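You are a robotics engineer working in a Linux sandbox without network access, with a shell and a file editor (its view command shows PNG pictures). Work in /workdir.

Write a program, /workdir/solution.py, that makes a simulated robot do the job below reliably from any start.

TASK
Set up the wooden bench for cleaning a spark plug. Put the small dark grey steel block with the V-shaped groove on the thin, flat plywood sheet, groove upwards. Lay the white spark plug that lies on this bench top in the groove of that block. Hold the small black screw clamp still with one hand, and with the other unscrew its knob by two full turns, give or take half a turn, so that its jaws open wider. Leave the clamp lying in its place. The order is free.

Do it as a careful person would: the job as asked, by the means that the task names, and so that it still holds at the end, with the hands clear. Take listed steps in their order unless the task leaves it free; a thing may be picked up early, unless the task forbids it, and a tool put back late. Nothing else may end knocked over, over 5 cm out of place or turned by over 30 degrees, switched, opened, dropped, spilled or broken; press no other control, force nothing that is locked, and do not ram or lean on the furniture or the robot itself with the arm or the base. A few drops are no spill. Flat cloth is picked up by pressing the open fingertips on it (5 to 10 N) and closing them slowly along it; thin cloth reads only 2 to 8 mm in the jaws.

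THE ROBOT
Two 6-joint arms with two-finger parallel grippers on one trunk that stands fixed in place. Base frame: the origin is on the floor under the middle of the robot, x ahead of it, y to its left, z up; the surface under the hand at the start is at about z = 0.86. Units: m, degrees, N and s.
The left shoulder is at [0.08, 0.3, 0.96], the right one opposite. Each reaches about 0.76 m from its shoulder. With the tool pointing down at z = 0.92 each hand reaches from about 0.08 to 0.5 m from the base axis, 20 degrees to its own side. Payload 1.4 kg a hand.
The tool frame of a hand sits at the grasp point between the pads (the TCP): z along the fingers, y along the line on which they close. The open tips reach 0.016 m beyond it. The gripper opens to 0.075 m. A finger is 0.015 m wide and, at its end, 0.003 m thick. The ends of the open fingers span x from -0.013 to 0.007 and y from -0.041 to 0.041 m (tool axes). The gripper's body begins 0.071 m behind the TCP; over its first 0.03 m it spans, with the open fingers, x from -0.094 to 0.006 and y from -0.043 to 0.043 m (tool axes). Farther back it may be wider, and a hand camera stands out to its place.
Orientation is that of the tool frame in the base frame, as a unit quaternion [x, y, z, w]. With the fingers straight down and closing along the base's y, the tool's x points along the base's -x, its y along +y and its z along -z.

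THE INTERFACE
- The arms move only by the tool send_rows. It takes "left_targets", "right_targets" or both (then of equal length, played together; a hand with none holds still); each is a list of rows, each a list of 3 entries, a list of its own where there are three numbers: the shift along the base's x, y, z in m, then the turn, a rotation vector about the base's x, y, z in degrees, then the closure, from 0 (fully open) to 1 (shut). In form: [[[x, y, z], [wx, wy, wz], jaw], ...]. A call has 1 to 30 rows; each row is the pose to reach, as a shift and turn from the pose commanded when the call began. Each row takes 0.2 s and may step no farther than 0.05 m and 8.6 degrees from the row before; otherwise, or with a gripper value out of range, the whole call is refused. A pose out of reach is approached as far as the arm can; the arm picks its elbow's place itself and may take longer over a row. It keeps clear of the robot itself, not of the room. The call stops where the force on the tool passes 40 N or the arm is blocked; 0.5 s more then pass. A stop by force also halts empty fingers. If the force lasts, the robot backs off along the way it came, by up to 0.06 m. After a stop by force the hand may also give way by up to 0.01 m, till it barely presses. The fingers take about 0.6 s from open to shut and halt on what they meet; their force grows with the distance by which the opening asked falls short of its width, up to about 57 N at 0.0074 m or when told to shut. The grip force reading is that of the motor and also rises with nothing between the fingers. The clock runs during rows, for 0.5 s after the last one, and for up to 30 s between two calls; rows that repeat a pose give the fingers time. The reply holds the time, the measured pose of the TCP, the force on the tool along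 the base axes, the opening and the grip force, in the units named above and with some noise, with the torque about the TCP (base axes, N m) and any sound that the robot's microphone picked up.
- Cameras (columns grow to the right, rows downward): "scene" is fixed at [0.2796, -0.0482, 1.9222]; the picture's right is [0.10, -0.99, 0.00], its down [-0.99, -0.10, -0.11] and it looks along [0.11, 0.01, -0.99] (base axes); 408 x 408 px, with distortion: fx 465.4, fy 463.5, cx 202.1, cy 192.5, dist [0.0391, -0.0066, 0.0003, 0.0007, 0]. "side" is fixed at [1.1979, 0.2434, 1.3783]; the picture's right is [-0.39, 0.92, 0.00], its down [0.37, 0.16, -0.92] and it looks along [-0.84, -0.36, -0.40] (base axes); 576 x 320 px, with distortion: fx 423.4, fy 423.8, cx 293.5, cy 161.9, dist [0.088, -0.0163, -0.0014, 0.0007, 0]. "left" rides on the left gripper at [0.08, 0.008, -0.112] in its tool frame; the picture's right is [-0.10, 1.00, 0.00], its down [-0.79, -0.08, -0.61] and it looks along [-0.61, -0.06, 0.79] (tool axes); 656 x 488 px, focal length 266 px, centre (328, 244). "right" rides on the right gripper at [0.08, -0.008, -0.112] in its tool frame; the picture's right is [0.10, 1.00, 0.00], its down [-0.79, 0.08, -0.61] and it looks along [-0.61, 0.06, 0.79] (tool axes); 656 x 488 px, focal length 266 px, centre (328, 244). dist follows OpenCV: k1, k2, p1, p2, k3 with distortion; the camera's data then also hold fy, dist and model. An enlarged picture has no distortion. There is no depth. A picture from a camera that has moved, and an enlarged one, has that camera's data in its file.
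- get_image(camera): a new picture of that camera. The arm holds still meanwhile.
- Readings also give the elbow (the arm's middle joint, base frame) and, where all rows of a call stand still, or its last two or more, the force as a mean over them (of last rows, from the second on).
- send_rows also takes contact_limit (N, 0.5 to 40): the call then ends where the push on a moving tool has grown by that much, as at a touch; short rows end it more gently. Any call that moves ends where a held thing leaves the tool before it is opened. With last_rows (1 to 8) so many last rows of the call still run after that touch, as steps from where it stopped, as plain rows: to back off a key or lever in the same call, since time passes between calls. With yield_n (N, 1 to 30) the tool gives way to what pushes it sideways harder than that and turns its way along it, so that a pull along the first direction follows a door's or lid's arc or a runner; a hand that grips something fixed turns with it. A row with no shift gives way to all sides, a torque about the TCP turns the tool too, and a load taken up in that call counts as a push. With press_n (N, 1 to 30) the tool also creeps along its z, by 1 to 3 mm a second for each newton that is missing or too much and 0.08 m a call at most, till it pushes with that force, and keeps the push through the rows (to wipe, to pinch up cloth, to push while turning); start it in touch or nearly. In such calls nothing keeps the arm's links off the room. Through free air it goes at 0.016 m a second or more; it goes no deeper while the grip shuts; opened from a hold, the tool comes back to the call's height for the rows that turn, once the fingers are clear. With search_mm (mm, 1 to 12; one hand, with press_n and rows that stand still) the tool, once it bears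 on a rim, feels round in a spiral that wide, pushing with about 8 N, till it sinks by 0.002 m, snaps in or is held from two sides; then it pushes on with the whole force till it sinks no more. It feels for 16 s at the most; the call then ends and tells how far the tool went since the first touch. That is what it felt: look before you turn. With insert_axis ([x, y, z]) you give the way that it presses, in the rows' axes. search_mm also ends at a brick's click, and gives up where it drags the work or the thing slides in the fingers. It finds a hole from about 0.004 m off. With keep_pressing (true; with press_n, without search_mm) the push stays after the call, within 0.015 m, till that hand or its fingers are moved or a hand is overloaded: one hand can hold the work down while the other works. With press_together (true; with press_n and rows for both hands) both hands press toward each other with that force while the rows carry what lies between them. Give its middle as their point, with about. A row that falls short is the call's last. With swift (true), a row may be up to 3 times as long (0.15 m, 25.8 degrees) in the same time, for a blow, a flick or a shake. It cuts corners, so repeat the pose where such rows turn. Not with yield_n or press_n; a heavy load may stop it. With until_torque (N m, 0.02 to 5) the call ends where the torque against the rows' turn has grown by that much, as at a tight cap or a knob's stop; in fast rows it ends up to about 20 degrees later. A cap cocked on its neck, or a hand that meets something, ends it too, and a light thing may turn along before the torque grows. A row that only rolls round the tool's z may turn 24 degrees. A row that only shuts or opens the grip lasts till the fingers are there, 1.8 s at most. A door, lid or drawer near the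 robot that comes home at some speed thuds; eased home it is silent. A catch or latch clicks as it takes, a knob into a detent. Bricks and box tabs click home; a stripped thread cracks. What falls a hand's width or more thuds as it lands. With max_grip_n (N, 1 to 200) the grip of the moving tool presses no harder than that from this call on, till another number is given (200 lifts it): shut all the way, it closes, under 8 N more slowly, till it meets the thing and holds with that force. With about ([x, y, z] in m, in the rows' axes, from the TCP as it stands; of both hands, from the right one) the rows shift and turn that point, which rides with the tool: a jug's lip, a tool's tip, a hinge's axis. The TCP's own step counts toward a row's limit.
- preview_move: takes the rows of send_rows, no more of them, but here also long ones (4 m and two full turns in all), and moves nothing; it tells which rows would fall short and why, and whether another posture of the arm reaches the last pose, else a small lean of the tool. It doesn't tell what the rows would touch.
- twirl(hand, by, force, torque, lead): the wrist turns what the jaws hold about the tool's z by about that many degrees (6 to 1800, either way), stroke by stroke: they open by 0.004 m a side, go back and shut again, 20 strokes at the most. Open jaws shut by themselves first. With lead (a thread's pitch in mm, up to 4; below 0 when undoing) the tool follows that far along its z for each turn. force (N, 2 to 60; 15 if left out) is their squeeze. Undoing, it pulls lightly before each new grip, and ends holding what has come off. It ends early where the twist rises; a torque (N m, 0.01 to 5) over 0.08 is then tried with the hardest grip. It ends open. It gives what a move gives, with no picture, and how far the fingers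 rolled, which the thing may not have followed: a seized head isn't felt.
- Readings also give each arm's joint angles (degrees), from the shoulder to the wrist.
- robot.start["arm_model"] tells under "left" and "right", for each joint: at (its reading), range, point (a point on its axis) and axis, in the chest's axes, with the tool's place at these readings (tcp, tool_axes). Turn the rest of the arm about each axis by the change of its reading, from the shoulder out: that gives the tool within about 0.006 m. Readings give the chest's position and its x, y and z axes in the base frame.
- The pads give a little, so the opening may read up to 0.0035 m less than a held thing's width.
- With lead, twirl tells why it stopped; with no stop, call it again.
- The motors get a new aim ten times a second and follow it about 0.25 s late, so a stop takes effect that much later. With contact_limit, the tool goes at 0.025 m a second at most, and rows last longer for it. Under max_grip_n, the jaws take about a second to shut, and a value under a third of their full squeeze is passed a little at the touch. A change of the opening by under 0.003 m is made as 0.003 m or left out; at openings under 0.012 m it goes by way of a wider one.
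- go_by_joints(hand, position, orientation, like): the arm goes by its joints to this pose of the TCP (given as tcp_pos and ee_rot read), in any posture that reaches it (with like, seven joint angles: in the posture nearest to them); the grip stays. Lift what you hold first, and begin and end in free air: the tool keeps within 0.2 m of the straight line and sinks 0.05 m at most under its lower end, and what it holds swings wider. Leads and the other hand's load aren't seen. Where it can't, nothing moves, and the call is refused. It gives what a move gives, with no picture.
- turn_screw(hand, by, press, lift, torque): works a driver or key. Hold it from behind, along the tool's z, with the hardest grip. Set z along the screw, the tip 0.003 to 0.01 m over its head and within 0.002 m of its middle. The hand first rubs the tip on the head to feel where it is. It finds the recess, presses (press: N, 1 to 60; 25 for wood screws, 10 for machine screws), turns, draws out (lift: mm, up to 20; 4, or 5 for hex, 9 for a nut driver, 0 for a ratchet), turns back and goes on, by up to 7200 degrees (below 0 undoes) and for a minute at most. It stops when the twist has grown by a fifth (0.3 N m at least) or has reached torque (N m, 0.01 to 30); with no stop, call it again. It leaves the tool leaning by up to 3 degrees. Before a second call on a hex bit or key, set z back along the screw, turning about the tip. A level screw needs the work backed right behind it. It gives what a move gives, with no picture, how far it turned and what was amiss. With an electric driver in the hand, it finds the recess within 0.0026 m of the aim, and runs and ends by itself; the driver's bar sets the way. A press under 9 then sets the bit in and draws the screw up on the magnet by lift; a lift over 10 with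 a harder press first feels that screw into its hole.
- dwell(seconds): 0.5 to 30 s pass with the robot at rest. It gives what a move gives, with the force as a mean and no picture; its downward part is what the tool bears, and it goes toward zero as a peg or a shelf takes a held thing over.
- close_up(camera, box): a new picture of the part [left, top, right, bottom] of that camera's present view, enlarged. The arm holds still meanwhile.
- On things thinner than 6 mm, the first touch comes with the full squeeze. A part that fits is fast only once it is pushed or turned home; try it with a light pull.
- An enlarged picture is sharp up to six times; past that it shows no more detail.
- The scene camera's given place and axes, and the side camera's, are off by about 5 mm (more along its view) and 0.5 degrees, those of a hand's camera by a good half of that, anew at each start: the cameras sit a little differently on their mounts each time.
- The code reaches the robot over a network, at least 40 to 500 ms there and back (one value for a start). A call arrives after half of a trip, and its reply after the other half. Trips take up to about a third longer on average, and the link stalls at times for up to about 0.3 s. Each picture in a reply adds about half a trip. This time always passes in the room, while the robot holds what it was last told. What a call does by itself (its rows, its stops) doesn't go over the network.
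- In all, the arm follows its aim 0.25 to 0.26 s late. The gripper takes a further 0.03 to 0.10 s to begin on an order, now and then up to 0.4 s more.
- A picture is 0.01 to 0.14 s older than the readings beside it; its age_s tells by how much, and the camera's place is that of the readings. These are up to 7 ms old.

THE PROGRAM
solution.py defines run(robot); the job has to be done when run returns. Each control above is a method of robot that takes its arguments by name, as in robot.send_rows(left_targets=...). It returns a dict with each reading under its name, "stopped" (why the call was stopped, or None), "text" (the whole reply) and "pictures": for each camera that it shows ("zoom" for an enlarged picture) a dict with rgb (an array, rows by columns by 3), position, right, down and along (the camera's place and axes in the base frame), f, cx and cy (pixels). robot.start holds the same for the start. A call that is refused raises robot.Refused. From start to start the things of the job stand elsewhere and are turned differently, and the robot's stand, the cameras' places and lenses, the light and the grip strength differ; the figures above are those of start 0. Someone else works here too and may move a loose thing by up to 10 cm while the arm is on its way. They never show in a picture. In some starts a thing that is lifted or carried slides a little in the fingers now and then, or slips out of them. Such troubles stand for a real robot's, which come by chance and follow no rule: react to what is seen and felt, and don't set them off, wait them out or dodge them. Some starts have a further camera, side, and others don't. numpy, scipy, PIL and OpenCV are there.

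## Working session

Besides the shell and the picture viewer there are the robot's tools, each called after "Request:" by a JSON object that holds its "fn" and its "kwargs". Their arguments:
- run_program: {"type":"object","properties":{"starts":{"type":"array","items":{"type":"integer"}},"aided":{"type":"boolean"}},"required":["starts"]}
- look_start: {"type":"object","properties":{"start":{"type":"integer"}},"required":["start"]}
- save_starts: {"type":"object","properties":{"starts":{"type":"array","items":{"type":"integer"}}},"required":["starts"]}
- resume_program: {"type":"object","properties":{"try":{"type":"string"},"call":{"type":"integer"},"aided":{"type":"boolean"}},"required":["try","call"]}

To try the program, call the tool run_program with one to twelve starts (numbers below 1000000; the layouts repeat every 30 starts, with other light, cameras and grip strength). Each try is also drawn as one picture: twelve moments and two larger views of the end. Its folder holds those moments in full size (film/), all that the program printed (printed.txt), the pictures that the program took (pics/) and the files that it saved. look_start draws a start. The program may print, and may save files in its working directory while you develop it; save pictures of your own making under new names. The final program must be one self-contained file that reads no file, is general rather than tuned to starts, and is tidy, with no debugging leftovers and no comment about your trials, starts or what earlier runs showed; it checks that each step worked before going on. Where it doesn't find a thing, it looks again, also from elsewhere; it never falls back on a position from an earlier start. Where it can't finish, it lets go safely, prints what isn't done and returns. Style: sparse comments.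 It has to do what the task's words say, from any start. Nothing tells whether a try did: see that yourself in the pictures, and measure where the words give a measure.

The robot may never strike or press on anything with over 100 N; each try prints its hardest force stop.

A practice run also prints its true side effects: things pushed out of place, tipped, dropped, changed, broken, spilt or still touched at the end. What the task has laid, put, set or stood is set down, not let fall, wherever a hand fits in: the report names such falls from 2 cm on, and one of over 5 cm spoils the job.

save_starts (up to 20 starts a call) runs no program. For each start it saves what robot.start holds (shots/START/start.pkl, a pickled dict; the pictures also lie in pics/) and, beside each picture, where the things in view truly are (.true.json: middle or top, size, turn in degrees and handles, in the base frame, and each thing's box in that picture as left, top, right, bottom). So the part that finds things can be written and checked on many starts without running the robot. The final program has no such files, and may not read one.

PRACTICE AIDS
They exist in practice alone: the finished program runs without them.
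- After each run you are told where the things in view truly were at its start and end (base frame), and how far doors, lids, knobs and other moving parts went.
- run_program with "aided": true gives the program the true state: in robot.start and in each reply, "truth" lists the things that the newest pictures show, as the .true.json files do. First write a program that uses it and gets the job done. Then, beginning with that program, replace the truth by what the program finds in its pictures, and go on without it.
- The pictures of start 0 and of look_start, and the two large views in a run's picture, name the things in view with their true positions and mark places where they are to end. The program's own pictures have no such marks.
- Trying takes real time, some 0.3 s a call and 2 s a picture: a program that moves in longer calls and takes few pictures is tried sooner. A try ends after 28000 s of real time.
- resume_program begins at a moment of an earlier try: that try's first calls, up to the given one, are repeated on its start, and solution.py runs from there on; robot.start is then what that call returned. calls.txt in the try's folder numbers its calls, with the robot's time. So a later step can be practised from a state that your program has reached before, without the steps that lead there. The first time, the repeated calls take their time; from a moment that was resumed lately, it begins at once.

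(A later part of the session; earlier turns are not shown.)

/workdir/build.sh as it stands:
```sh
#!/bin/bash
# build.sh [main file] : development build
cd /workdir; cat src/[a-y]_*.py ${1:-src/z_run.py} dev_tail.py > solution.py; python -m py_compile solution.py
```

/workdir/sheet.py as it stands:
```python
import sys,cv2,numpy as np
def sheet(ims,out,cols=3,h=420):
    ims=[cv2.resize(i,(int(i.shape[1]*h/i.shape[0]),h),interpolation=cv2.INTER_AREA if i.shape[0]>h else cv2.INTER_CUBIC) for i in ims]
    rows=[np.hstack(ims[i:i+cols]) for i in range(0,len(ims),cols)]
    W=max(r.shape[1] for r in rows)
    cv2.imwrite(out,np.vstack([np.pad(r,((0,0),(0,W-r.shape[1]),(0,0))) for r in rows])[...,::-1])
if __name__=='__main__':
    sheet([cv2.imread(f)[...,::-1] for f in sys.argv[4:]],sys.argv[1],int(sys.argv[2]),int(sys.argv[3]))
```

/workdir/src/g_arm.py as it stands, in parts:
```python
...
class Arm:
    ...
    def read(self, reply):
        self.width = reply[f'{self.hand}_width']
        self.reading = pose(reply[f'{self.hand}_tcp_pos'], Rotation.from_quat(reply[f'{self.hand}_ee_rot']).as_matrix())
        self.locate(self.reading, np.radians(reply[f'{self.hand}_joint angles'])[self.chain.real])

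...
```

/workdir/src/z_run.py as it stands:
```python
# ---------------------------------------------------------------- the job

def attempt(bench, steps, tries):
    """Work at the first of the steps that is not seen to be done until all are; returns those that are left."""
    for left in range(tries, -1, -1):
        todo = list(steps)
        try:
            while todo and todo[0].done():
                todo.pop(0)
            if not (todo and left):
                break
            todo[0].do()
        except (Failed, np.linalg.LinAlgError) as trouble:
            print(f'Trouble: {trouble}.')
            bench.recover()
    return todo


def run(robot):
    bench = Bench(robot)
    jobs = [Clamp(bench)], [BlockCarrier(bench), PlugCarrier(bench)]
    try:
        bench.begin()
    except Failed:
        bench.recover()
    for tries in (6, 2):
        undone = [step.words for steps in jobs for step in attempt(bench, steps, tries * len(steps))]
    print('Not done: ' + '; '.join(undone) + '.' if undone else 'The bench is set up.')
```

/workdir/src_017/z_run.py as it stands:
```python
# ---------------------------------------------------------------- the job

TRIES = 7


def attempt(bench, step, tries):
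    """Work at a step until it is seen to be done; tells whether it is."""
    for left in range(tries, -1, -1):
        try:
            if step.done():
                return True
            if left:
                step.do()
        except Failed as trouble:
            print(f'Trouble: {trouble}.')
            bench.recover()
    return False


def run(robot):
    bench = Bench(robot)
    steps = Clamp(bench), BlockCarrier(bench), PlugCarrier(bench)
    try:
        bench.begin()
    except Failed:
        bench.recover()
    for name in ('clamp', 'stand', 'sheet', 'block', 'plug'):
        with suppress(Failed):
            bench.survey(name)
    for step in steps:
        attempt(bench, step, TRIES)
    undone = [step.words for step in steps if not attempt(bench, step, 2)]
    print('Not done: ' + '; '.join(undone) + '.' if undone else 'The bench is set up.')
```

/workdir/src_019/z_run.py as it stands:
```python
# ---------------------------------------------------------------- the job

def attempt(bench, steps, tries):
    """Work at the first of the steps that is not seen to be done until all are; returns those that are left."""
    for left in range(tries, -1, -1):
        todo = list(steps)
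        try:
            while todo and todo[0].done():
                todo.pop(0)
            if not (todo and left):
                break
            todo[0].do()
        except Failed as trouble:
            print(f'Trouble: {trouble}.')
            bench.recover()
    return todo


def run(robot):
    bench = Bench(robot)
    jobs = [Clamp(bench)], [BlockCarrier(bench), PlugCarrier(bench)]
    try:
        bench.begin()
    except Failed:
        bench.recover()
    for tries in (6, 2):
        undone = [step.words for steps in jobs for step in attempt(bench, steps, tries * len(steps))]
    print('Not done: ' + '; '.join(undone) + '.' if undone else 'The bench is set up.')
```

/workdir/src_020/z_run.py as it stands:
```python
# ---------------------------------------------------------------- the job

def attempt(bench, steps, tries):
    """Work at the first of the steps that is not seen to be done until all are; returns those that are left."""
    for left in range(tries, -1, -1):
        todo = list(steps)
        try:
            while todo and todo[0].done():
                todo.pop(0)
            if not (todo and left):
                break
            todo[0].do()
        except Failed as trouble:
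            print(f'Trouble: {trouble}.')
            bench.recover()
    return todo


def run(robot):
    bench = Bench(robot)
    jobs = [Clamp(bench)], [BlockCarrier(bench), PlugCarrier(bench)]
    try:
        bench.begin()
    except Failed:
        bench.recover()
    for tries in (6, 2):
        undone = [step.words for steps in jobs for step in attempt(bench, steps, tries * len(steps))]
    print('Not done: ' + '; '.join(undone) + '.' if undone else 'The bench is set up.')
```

View /workdir/runs/024_start78/film.png

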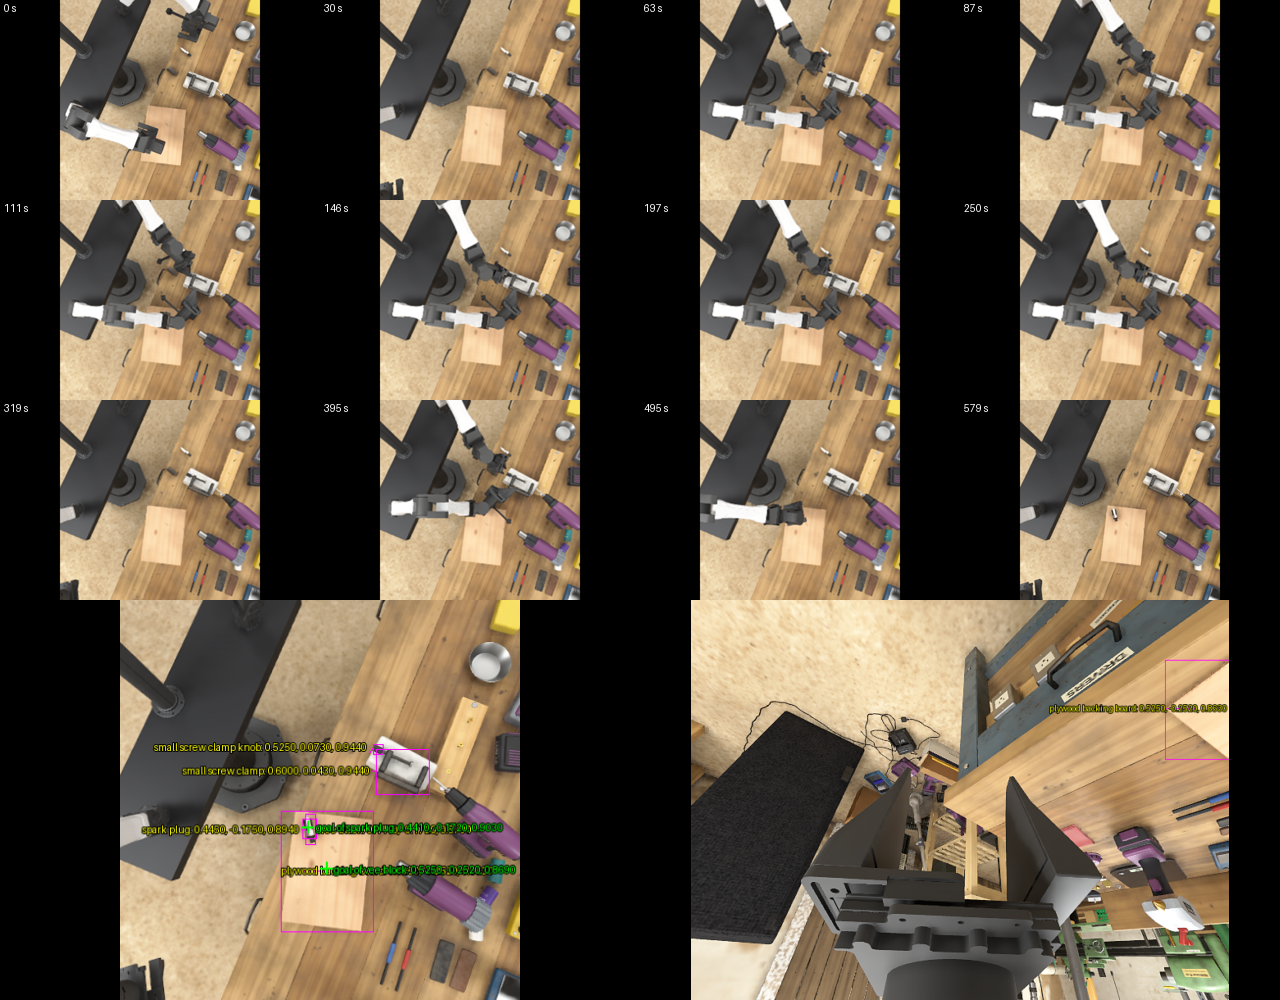

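```bash
cd /workdir; grep -E "stand|clamp" runs/024_start78/log.txt | cut -c1-200; for s in 76 82 83 79; do echo $s; grep -E "scene:stand" runs/024_start$s/log.txt | cut -c1-200; done
```

```text
[5 t12]   cand clamp 0.54(602.0,44.0,944.0 h0.0 t0.0) 0.29(584.0,52.0,944.0 h-88.0 t0.0) 0.29(582.0,24.0,944.0 h-92.0 t0.0)
[6 t12] fit#3 scene:clamp score 0.78 [0.78] [1.] step [-0.1 -0.3  3.5] [-0.   0.  -0.5] at (601.6,44.5,940.6 h0.5 t0.1) 0.4s
[6 t12] find clamp scene True (600.8,44.9,944.0 h0.5 t0.0) 1.6s
[7 t12]   cand stand 0.58(600.8,56.9,860.0 h0.0 t0.0) 0.40(573.8,56.9,860.0 h0.0 t0.0) 0.32(606.8,71.9,860.0 h168.0 t0.0)
[8 t12] fit#4 scene:stand score 0.79 [0.79] [1.] step [ 1.2 -0.5  0.2] [-0.1 -0.  -0.5] at (601.7,57.8,859.9 h0.5 t0.1) 0.2s
[8 t12] find stand scene True (601.2,58.3,860.0 h0.5 t0.0) 0.4s
[9 t12] fit#5 scene:clamp+screw score 0.73 [0.78 0.68] [0.98 1.  ] step [-0.4  0.1 -1.8] [ 0.  -0.1 -0. ] at (600.1,44.9,945.8 h0.5 t0.1) 0.5s
[11 t23] fit#6 left:clamp+screw+stand score 0.65 [0.64 0.61 0.7 ] [0.95 0.97 0.7 ] step [-10.3  21.8   6.9] [-5.4 -2.5  2.8] at (605.1,29.8,963.3 h-2.8 t5.7) 0.8s
[14 t37] fit#7 right:clamp+screw+stand score 0.68 [0.75 0.58 0.74] [0.94 1.   0.62] step [3.8 5.9 4.2] [-1.  -1.6  3.3] at (597.2,50.8,949.4 h-1.3 t3.4) 1.1s
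[16 t44] fit#8 right:clamp+screw+stand score 0.55 [0.52 0.49 0.7 ] [0.9  0.85 0.62] step [-2.4  3.8 -0.1] [-0.5 -0.1 -0.2] at (597.9,41.6,941.9 h-0.2 t0.3) 0.8s
[18 t48] fit#9 right:clamp+screw+stand score 0.64 [0.63 0.57 0.7 ] [0.72 0.62 0.63] step [ 0.6 -2.8  0.4] [ 0.1  0.  -0.1] at (594.3,47.2,944.4 h0.3 t0.1) 0.6s
[22 t55] fit#10 right:clamp+screw+stand score 0.64 [0.59 0.63 0.71] [0.56 0.62 0.62] step [-0.4 -0.9  0.5] [-0.2  1.1  1.9] at (595.1,45.9,943.4 h0.2 t2.2) 0.7s
[24 t63] fit#11 left:clamp+screw+stand score 0.65 [0.55 0.64 0.78] [0.59 0.88 0.55] step [ 1.8  3.1 -1.3] [-0.  -0.4 -1.6] at (593.3,46.7,946.1 h-0.4 t0.4) 0.6s
[26 t66] fit#12 left:clamp+screw+stand score 0.65 [0.66 0.64 0.65] [0.49 0.81 0.67] step [ 3.2 -0.8  0.2] [-0.3  0.1 -0.4] at (595.5,49.7,942.5 h-0.3 t1.0) 0.6s
[80 t199] fit#13 scene:clamp+screw score 0.70 [0.71 0.68] [0.95 1.  ] step [ 1.8  0.9 -0.8] [0.1 0.  1.2] at (597.4,47.7,944.7 h-1.5 t0.2) 0.5s
[82 t202] fit#14 left:clamp+screw+stand score 0.65 [0.64 0.58 0.79] [0.68 0.88 0.57] step [ 1.2 -0.9  1.6] [0.5 0.3 1. ] at (599.8,48.8,943.5 h-1.0 t1.1) 0.7s
[84 t206] fit#15 left:clamp+screw+stand score 0.61 [0.69 0.51 0.66] [0.61 0.79 0.66] step [ 1.5 -1.1 -0.6] [ 0.2 -0.4 -0. ] at (597.9,49.1,943.1 h-1.6 t0.6) 0.6s
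[119 t301] fit#16 scene:clamp score 0.73 [0.73] [1.] step [-1.6  3.   0.5] [-0.   0.1  0.7] at (597.8,44.6,943.2 h-1.9 t0.0) 0.7s
[120 t301] fit#17 scene:stand score 0.82 [0.83] [0.77] step [  0.7 -11.8   1.2] [0.1 0.8 6.5] at (593.1,72.4,860.2 h-6.5 t0.1) 0.3s
[121 t301] fit#18 scene:clamp+screw score 0.69 [0.72 0.65] [1. 1.] step [-0.2  0.1 -0.7] [ 0.1 -0.1 -0. ] at (598.3,43.2,944.7 h-1.9 t0.1) 0.6s
[123 t311] fit#19 left:clamp+screw+stand score 0.69 [0.72 0.62 0.75] [0.96 0.94 0.5 ] step [0.4 0.1 0.3] [-0.  -0.1  0.2] at (599.2,43.6,944.1 h-2.0 t0.2) 0.8s
[126 t325] fit#20 right:clamp+screw+stand score 0.65 [0.65 0.63 0.68] [1.   1.   0.66] step [ 3.3  1.  -0.6] [-0.   0.2 -0. ] at (595.8,44.8,944.8 h-1.7 t0.0) 0.8s
[128 t332] fit#21 right:clamp+screw+stand score 0.62 [0.6  0.59 0.67] [0.99 0.32 0.61] step [ 1.9 -0.5  0.7] [-0.1 -0.1  0. ] at (598.9,44.2,942.0 h-1.8 t0.1) 0.7s
[130 t336] fit#22 right:clamp+screw+stand score 0.68 [0.7  0.54 0.72] [1.   0.35 0.54] step [-0.6 -0.8  0.5] [0.2 0.2 0. ] at (599.5,44.4,944.5 h-2.2 t0.1) 0.5s
[135 t345] fit#23 right:clamp+screw+stand score 0.61 [0.69 0.5  0.67] [0.63 0.16 0.5 ] step [-0.8  0.  -0.1] [ 0.2 -0.4 -0.3] at (599.0,43.8,944.7 h-2.1 t0.5) 0.6s
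[137 t352] fit#24 left:clamp+screw+stand score 0.66 [0.64 0.59 0.78] [0.7  0.89 0.56] step [-0.6 -0.4  0.4] [0.2 0.2 0.4] at (599.4,43.3,943.9 h-1.8 t0.8) 0.5s
[139 t356] fit#25 left:clamp+screw+stand score 0.64 [0.66 0.65 0.71] [0.5  0.78 0.74] step [ 3.  -1.2 -0.8] [-0.3 -0.1 -0.5] at (598.7,46.7,943.3 h-2.0 t0.4) 0.6s
[156 t395] fit#26 scene:clamp+screw score 0.67 [0.67 0.67] [0.94 1.  ] step [ 0.2 -0.7 -0.3] [0.1 0.1 0.5] at (599.0,45.3,944.4 h-2.4 t0.1) 0.5s
[163 t419] fit#27 scene:clamp score 0.72 [0.72] [1.] step [ 0.2 -0.1  0.3] [ 0. -0. -0.] at (599.3,45.4,943.7 h-2.4 t0.0) 0.7s
[164 t419] fit#28 scene:stand score 0.84 [0.84] [0.76] step [ 0. -0.  0.] [-0.   0.   0.1] at (594.5,71.5,860.0 h-6.5 t0.0) 0.3s
[165 t419] fit#29 scene:clamp+screw score 0.70 [0.73 0.66] [1. 1.] step [-0.1 -0.  -0.2] [ 0.  -0.1  0. ] at (599.1,45.2,944.2 h-2.4 t0.1) 0.6s
[242 t573] fit#55 scene:clamp score 0.72 [0.72] [1.] step [0.1 0.  0.1] [-0. -0. -0.] at (597.4,43.7,943.9 h-2.2 t0.0) 0.6s
[243 t573] fit#56 scene:stand score 0.84 [0.84] [0.76] step [-0.   0.1 -0. ] [-0.  0.  0.] at (592.5,69.8,860.0 h-6.3 t0.0) 0.3s
[244 t573] fit#57 scene:clamp+screw score 0.70 [0.73 0.66] [1. 1.] step [-0.1  0.  -0.2] [ 0. -0. -0.] at (597.3,43.6,944.2 h-2.2 t0.0) 0.5s
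76
[8 t12] fit#4 scene:stand score 0.70 [0.7] [0.79] step [ 1.4  1.3 -0.5] [-0.   0.2  0.4] at (656.0,117.1,860.0 h-0.4 t0.0) 0.2s
[35 t92] fit#13 scene:stand score 0.80 [0.8] [0.91] step [ 4.8 -1.   0.4] [0.1 0.5 1.2] at (651.0,116.7,860.0 h-1.4 t0.1) 0.3s
[165 t424] fit#27 scene:stand score 0.79 [0.79] [0.91] step [ 0.1  0.1 -0. ] [0.  0.  0.2] at (653.3,114.6,860.0 h-1.3 t0.1) 0.3s
[275 t643] fit#63 scene:stand score 0.79 [0.79] [0.91] step [-0.  0.  0.] [ 0. -0.  0.] at (649.9,111.8,860.0 h-1.3 t0.1) 0.4s
82
[8 t11] fit#4 scene:stand score 0.81 [0.81] [1.] step [-0.   1.6 -0.6] [0.  0.1 0.1] at (597.8,65.0,860.1 h-0.1 t0.1) 0.3s
[77 t186] fit#14 scene:stand score 0.83 [0.83] [0.77] step [ 1.4 -1.5  0.4] [-0.   0.2  0.3] at (607.6,64.2,860.1 h-0.1 t0.1) 0.4s
[155 t386] fit#25 scene:stand score 0.84 [0.84] [0.97] step [ 0.2  0.  -0. ] [-0.   0.1 -0. ] at (606.5,64.5,860.0 h-0.2 t0.1) 0.3s
[277 t630] fit#68 scene:stand score 0.84 [0.84] [0.97] step [ 1.1 -0.8  0.1] [ 0.   0.1 -0. ] at (602.3,66.1,860.1 h-0.1 t0.1) 0.3s
83
[8 t12] fit#4 scene:stand score 0.78 [0.78] [0.82] step [-1.4 -0.6  0.3] [-0.1  0.  -0.1] at (592.8,61.9,860.0 h0.0 t0.1) 0.3s
[139 t357] fit#18 scene:stand score 0.78 [0.78] [0.83] step [ 0.1  0.4 -0.1] [-0.   0.   0.1] at (594.2,58.7,860.0 h-0.1 t0.0) 0.3s
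[328 t754] fit#82 scene:stand score 0.78 [0.78] [0.83] step [-0.2 -0.8  0.2] [ 0. -0. -0.] at (593.1,55.6,860.1 h-0.1 t0.0) 0.3s
79
[8 t12] fit#4 scene:stand score 0.78 [0.78] [1.] step [ 0.5  1.7 -0.7] [0.  0.1 0.3] at (602.8,51.9,860.2 h-0.3 t0.0) 0.3s
[122 t342] fit#18 scene:stand score 0.84 [0.84] [0.92] step [ 0.3 -0.3  0.1] [0.  0.1 0.1] at (601.4,55.8,860.0 h-0.3 t0.0) 0.3s
[253 t644] fit#62 scene:stand score 0.83 [0.83] [0.92] step [-0.  -0.8  0.1] [ 0. -0. -0.] at (599.1,55.5,860.1 h-0.5 t0.0) 0.3s
```

```bash
cd /workdir; python sheet.py v/a.png 3 400 runs/024_start76/fit009.jpg runs/024_start76/fit010.jpg runs/024_start76/fit011.jpg runs/024_start76/fit020.jpg runs/024_start76/fit021.jpg runs/024_start76/fit022.jpg; sed -n 30,45p runs/024_start76/log.txt | cut -c1-200
```

```text
[50 t136] jaws right 0 (25,) -> 18.0 grip 22.6 F [1.6, 0.7, -0.9] tool (629.8,46.4,943.7 h-22.2 t89.9)
[51 t136] fit#19 right:clamp+screw+stand score 0.66 [0.73 0.66 0.69] [0.69 0.12 0.52] step [-0.4  0.2  0.7] [-0.   0.3  0.1] at (656.1,87.7,944.2 h-2.2 t0.1) 0.7s
[53 t143] fit#20 left:clamp+screw+stand score 0.64 [0.56 0.63 0.76] [0.61 0.89 0.55] step [ 0.2  0.8 -0.6] [-0.  -0.5 -0.4] at (655.8,87.4,944.4 h-2.8 t0.4) 0.6s
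[55 t147] fit#21 left:clamp+screw+stand score 0.65 [0.55 0.65 0.71] [0.53 0.81 0.72] step [ 2.3 -0.4 -0.8] [-0.  -0.  -0.2] at (655.8,90.0,943.4 h-2.7 t0.4) 0.6s
[57 t152] settle left 1 calls, before [1.02 0.54 2.3 ] left [-0.39  0.06  0.32] [ 0.16  0.09 -0.02] sag [-0.14 -0.03 -0.22 -0.03 -0.25 -0.2 ]
[60 t159] settle left 2 calls, before [ 0.06 -0.26 -1.54] left [-1.12 -0.14 -1.66] [-0.44  0.3  -0.15] sag [ 0.06  0.3  -0.35 -0.13  0.44 -0.26]
[61 t161] jaws left 0 (12,) -> 15.9 grip 13.4 F [-3.5, 2.6, -0.1] tool (571.8,114.1,952.7 h144.1 t117.7)
[63 t166] jaws left 25 () -> 24.9 grip 0.1 F [4.2, -2.4, 0.8] tool (575.0,121.2,953.7 h-149.1 t116.7)
[66 t174] settle left 2 calls, before [-0.66 -0.43 -1.61] left [-0.76  0.46 -1.32] [ 0.03  0.21 -0.04] sag [ 0.1   0.37 -0.3  -0.08  0.42 -0.19]
[67 t176] jaws left 0 (12,) -> 16.2 grip 13.5 F [-1.4, 1.2, 1.3] tool (571.2,113.6,953.2 h144.3 t117.7)
[69 t181] jaws left 25 () -> 24.9 grip 0.1 F [3.1, -1.3, -0.6] tool (573.7,121.8,953.4 h-149.7 t117.1)
[72 t189] settle left 2 calls, before [-1.34 -0.31 -1.64] left [-1.44  0.38 -1.92] [ 0.09  0.43 -0.36] sag [ 0.11  0.28 -0.07 -0.03  0.18 -0.11]
[73 t190] jaws left 0 (12,) -> 15.9 grip 13.9 F [0.3, -0.5, 0.4] tool (571.3,114.6,952.8 h144.7 t117.4)
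[76 t198] jaws left 25 () -> 24.9 grip 0.0 F [0.1, -1.2, -1.6] tool (573.8,121.5,953.1 h-149.9 t117.3)
[79 t205] settle left 2 calls, before [ 0.29 -0.4  -1.51] left [-0.9   0.49 -1.41] [ 0.17  0.28 -0.07] sag [ 0.1   0.48 -0.27  0.19  0.15  0.04]
[80 t207] jaws left 0 (12,) -> 15.9 grip 13.8 F [-0.3, 0.0, 2.0] tool (570.4,114.9,952.4 h144.7 t117.7)
```

View /workdir/v/a.png

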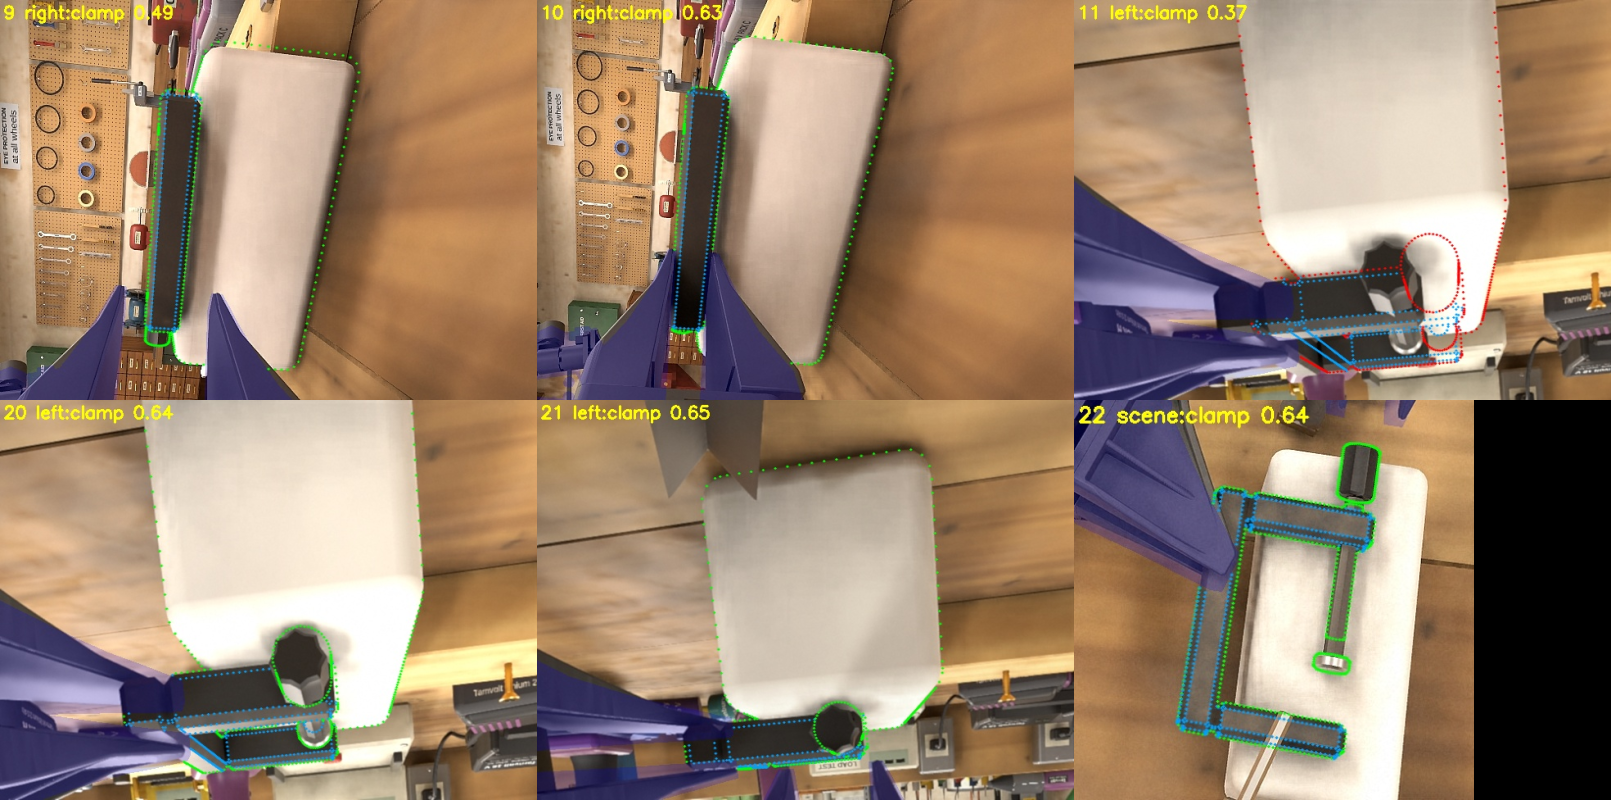

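```bash
cd /workdir; python sheet.py v/a.png 4 380 runs/024_start76/fit004.jpg runs/024_start76/fit013.jpg runs/024_start76/fit063.jpg runs/024_start76/fit008.jpg runs/024_start78/fit004.jpg runs/024_start78/fit013.jpg runs/024_start78/fit017.jpg runs/024_start78/fit056.jpg; python - <<'E'
import glob,re
for d in sorted(glob.glob('runs/02[0-4]_start*')):
    try: L=open(d+'/log.txt').read()
    except: continue
    f=lambda n:[tuple(map(float,m)) for m in re.findall(r'scene:'+n+r' score 0\.[5-9]\d .*? at \(([-\d.]+),([-\d.]+),[-\d.]+ h([-\d.]+)',L)]
    c,s=f('clamp'),f('stand')
    if len(c)>1 and len(s)>1:
        print(d[5:], 'off0 %.0f,%.0f h%.0f'%(s[0][0]-c[0][0],s[0][1]-c[0][1],s[0][2]-c[0][2]),' off1 %.0f,%.0f h%.0f'%(s[-1][0]-c[-1][0],s[-1][1]-c[-1][1],s[-1][2]-c[-1][2]), 'stand h %.0f'%(s[-1][2]-s[0][2]), 'STOP' if 'passed its limit' in L else '')
E
```

```text
020_start51 off0 -1,14 h0  off1 -6,13 h2 stand h -0 
020_start52 off0 1,15 h0  off1 -4,19 h0 stand h -2 
020_start53 off0 -1,16 h0  off1 -0,12 h-1 stand h -2 
020_start57 off0 -0,14 h0  off1 -3,14 h2 stand h -0 
020_start58 off0 2,14 h0  off1 -1,13 h2 stand h 0 
020_start59 off0 -1,12 h0  off1 -2,14 h4 stand h 0 
020_start60 off0 1,14 h0  off1 4,20 h2 stand h -1 
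020_start61 off0 1,12 h0  off1 -1,13 h1 stand h -0 
020_start62 off0 0,14 h0  off1 -4,18 h-1 stand h -3 
020_start63 off0 3,15 h-0  off1 -2,15 h2 stand h 0 
020_start64 off0 3,16 h-0  off1 -3,19 h5 stand h -0 
020_start65 off0 2,10 h-0  off1 -0,13 h2 stand h -1 
023_start51 off0 -1,14 h0  off1 -1,19 h2 stand h -1 
023_start57 off0 -0,14 h0  off1 -2,13 h2 stand h 0 
023_start60 off0 1,13 h0  off1 0,13 h1 stand h 0 
023_start63 off0 3,15 h-0  off1 -3,15 h2 stand h -0 
023_start66 off0 2,12 h0  off1 -2,14 h2 stand h 0 
023_start67 off0 0,11 h-0  off1 2,15 h5 stand h -0 STOP
023_start68 off0 2,14 h0  off1 -2,14 h2 stand h 0 
023_start69 off0 2,16 h0  off1 -4,13 h3 stand h -0 
023_start70 off0 -2,17 h0  off1 -1,14 h2 stand h -1 
023_start71 off0 -0,14 h0  off1 -5,15 h4 stand h -0 
023_start72 off0 -1,14 h0  off1 -1,13 h2 stand h 0 
023_start73 off0 2,11 h0  off1 -1,14 h1 stand h 0 
024_start60 off0 1,13 h0  off1 0,20 h5 stand h -1 
024_start72 off0 -1,14 h0  off1 -2,14 h2 stand h 0 
024_start74 off0 2,14 h0  off1 -1,14 h2 stand h -0 
024_start75 off0 1,13 h0  off1 -1,13 h2 stand h 0 
024_start76 off0 1,11 h0  off1 -2,26 h2 stand h -1 
024_start77 off0 0,14 h0  off1 -1,13 h3 stand h -0 
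024_start78 off0 0,13 h0  off1 -5,26 h-4 stand h -7 STOP
024_start79 off0 -1,11 h0  off1 -0,14 h0 stand h -0 
024_start80 off0 1,12 h0  off1 -1,14 h3 stand h -0 
024_start81 off0 1,13 h0  off1 -0,17 h1 stand h -1 
024_start82 off0 3,16 h0  off1 0,17 h0 stand h 0 STOP
024_start83 off0 0,13 h0  off1 -2,14 h2 stand h -0 
```

View /workdir/v/a.png

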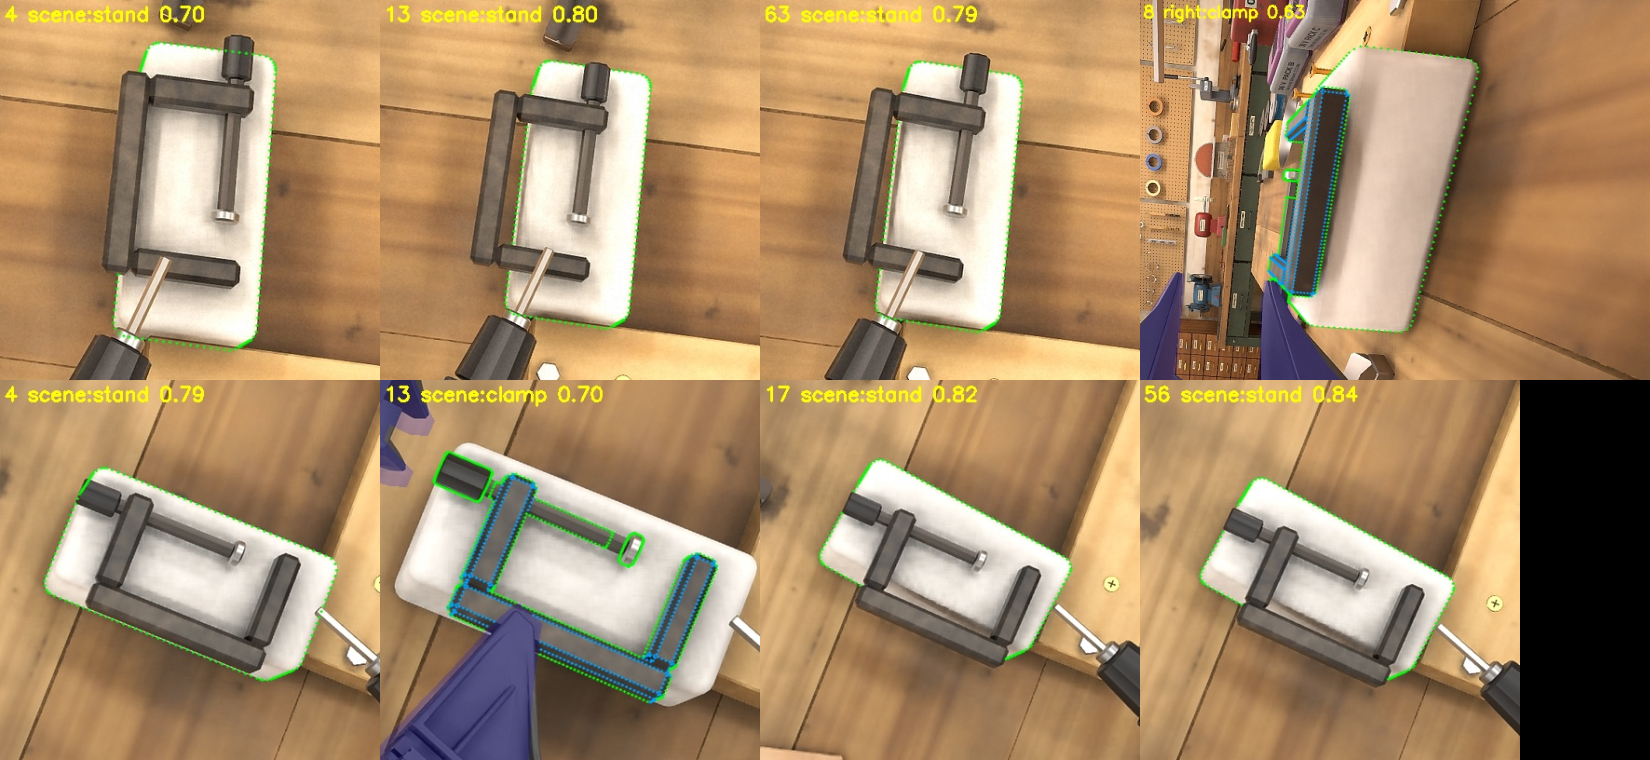

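```bash
cd /workdir; ./build.sh; cp -r src src_024
```

```text
(no output)
```

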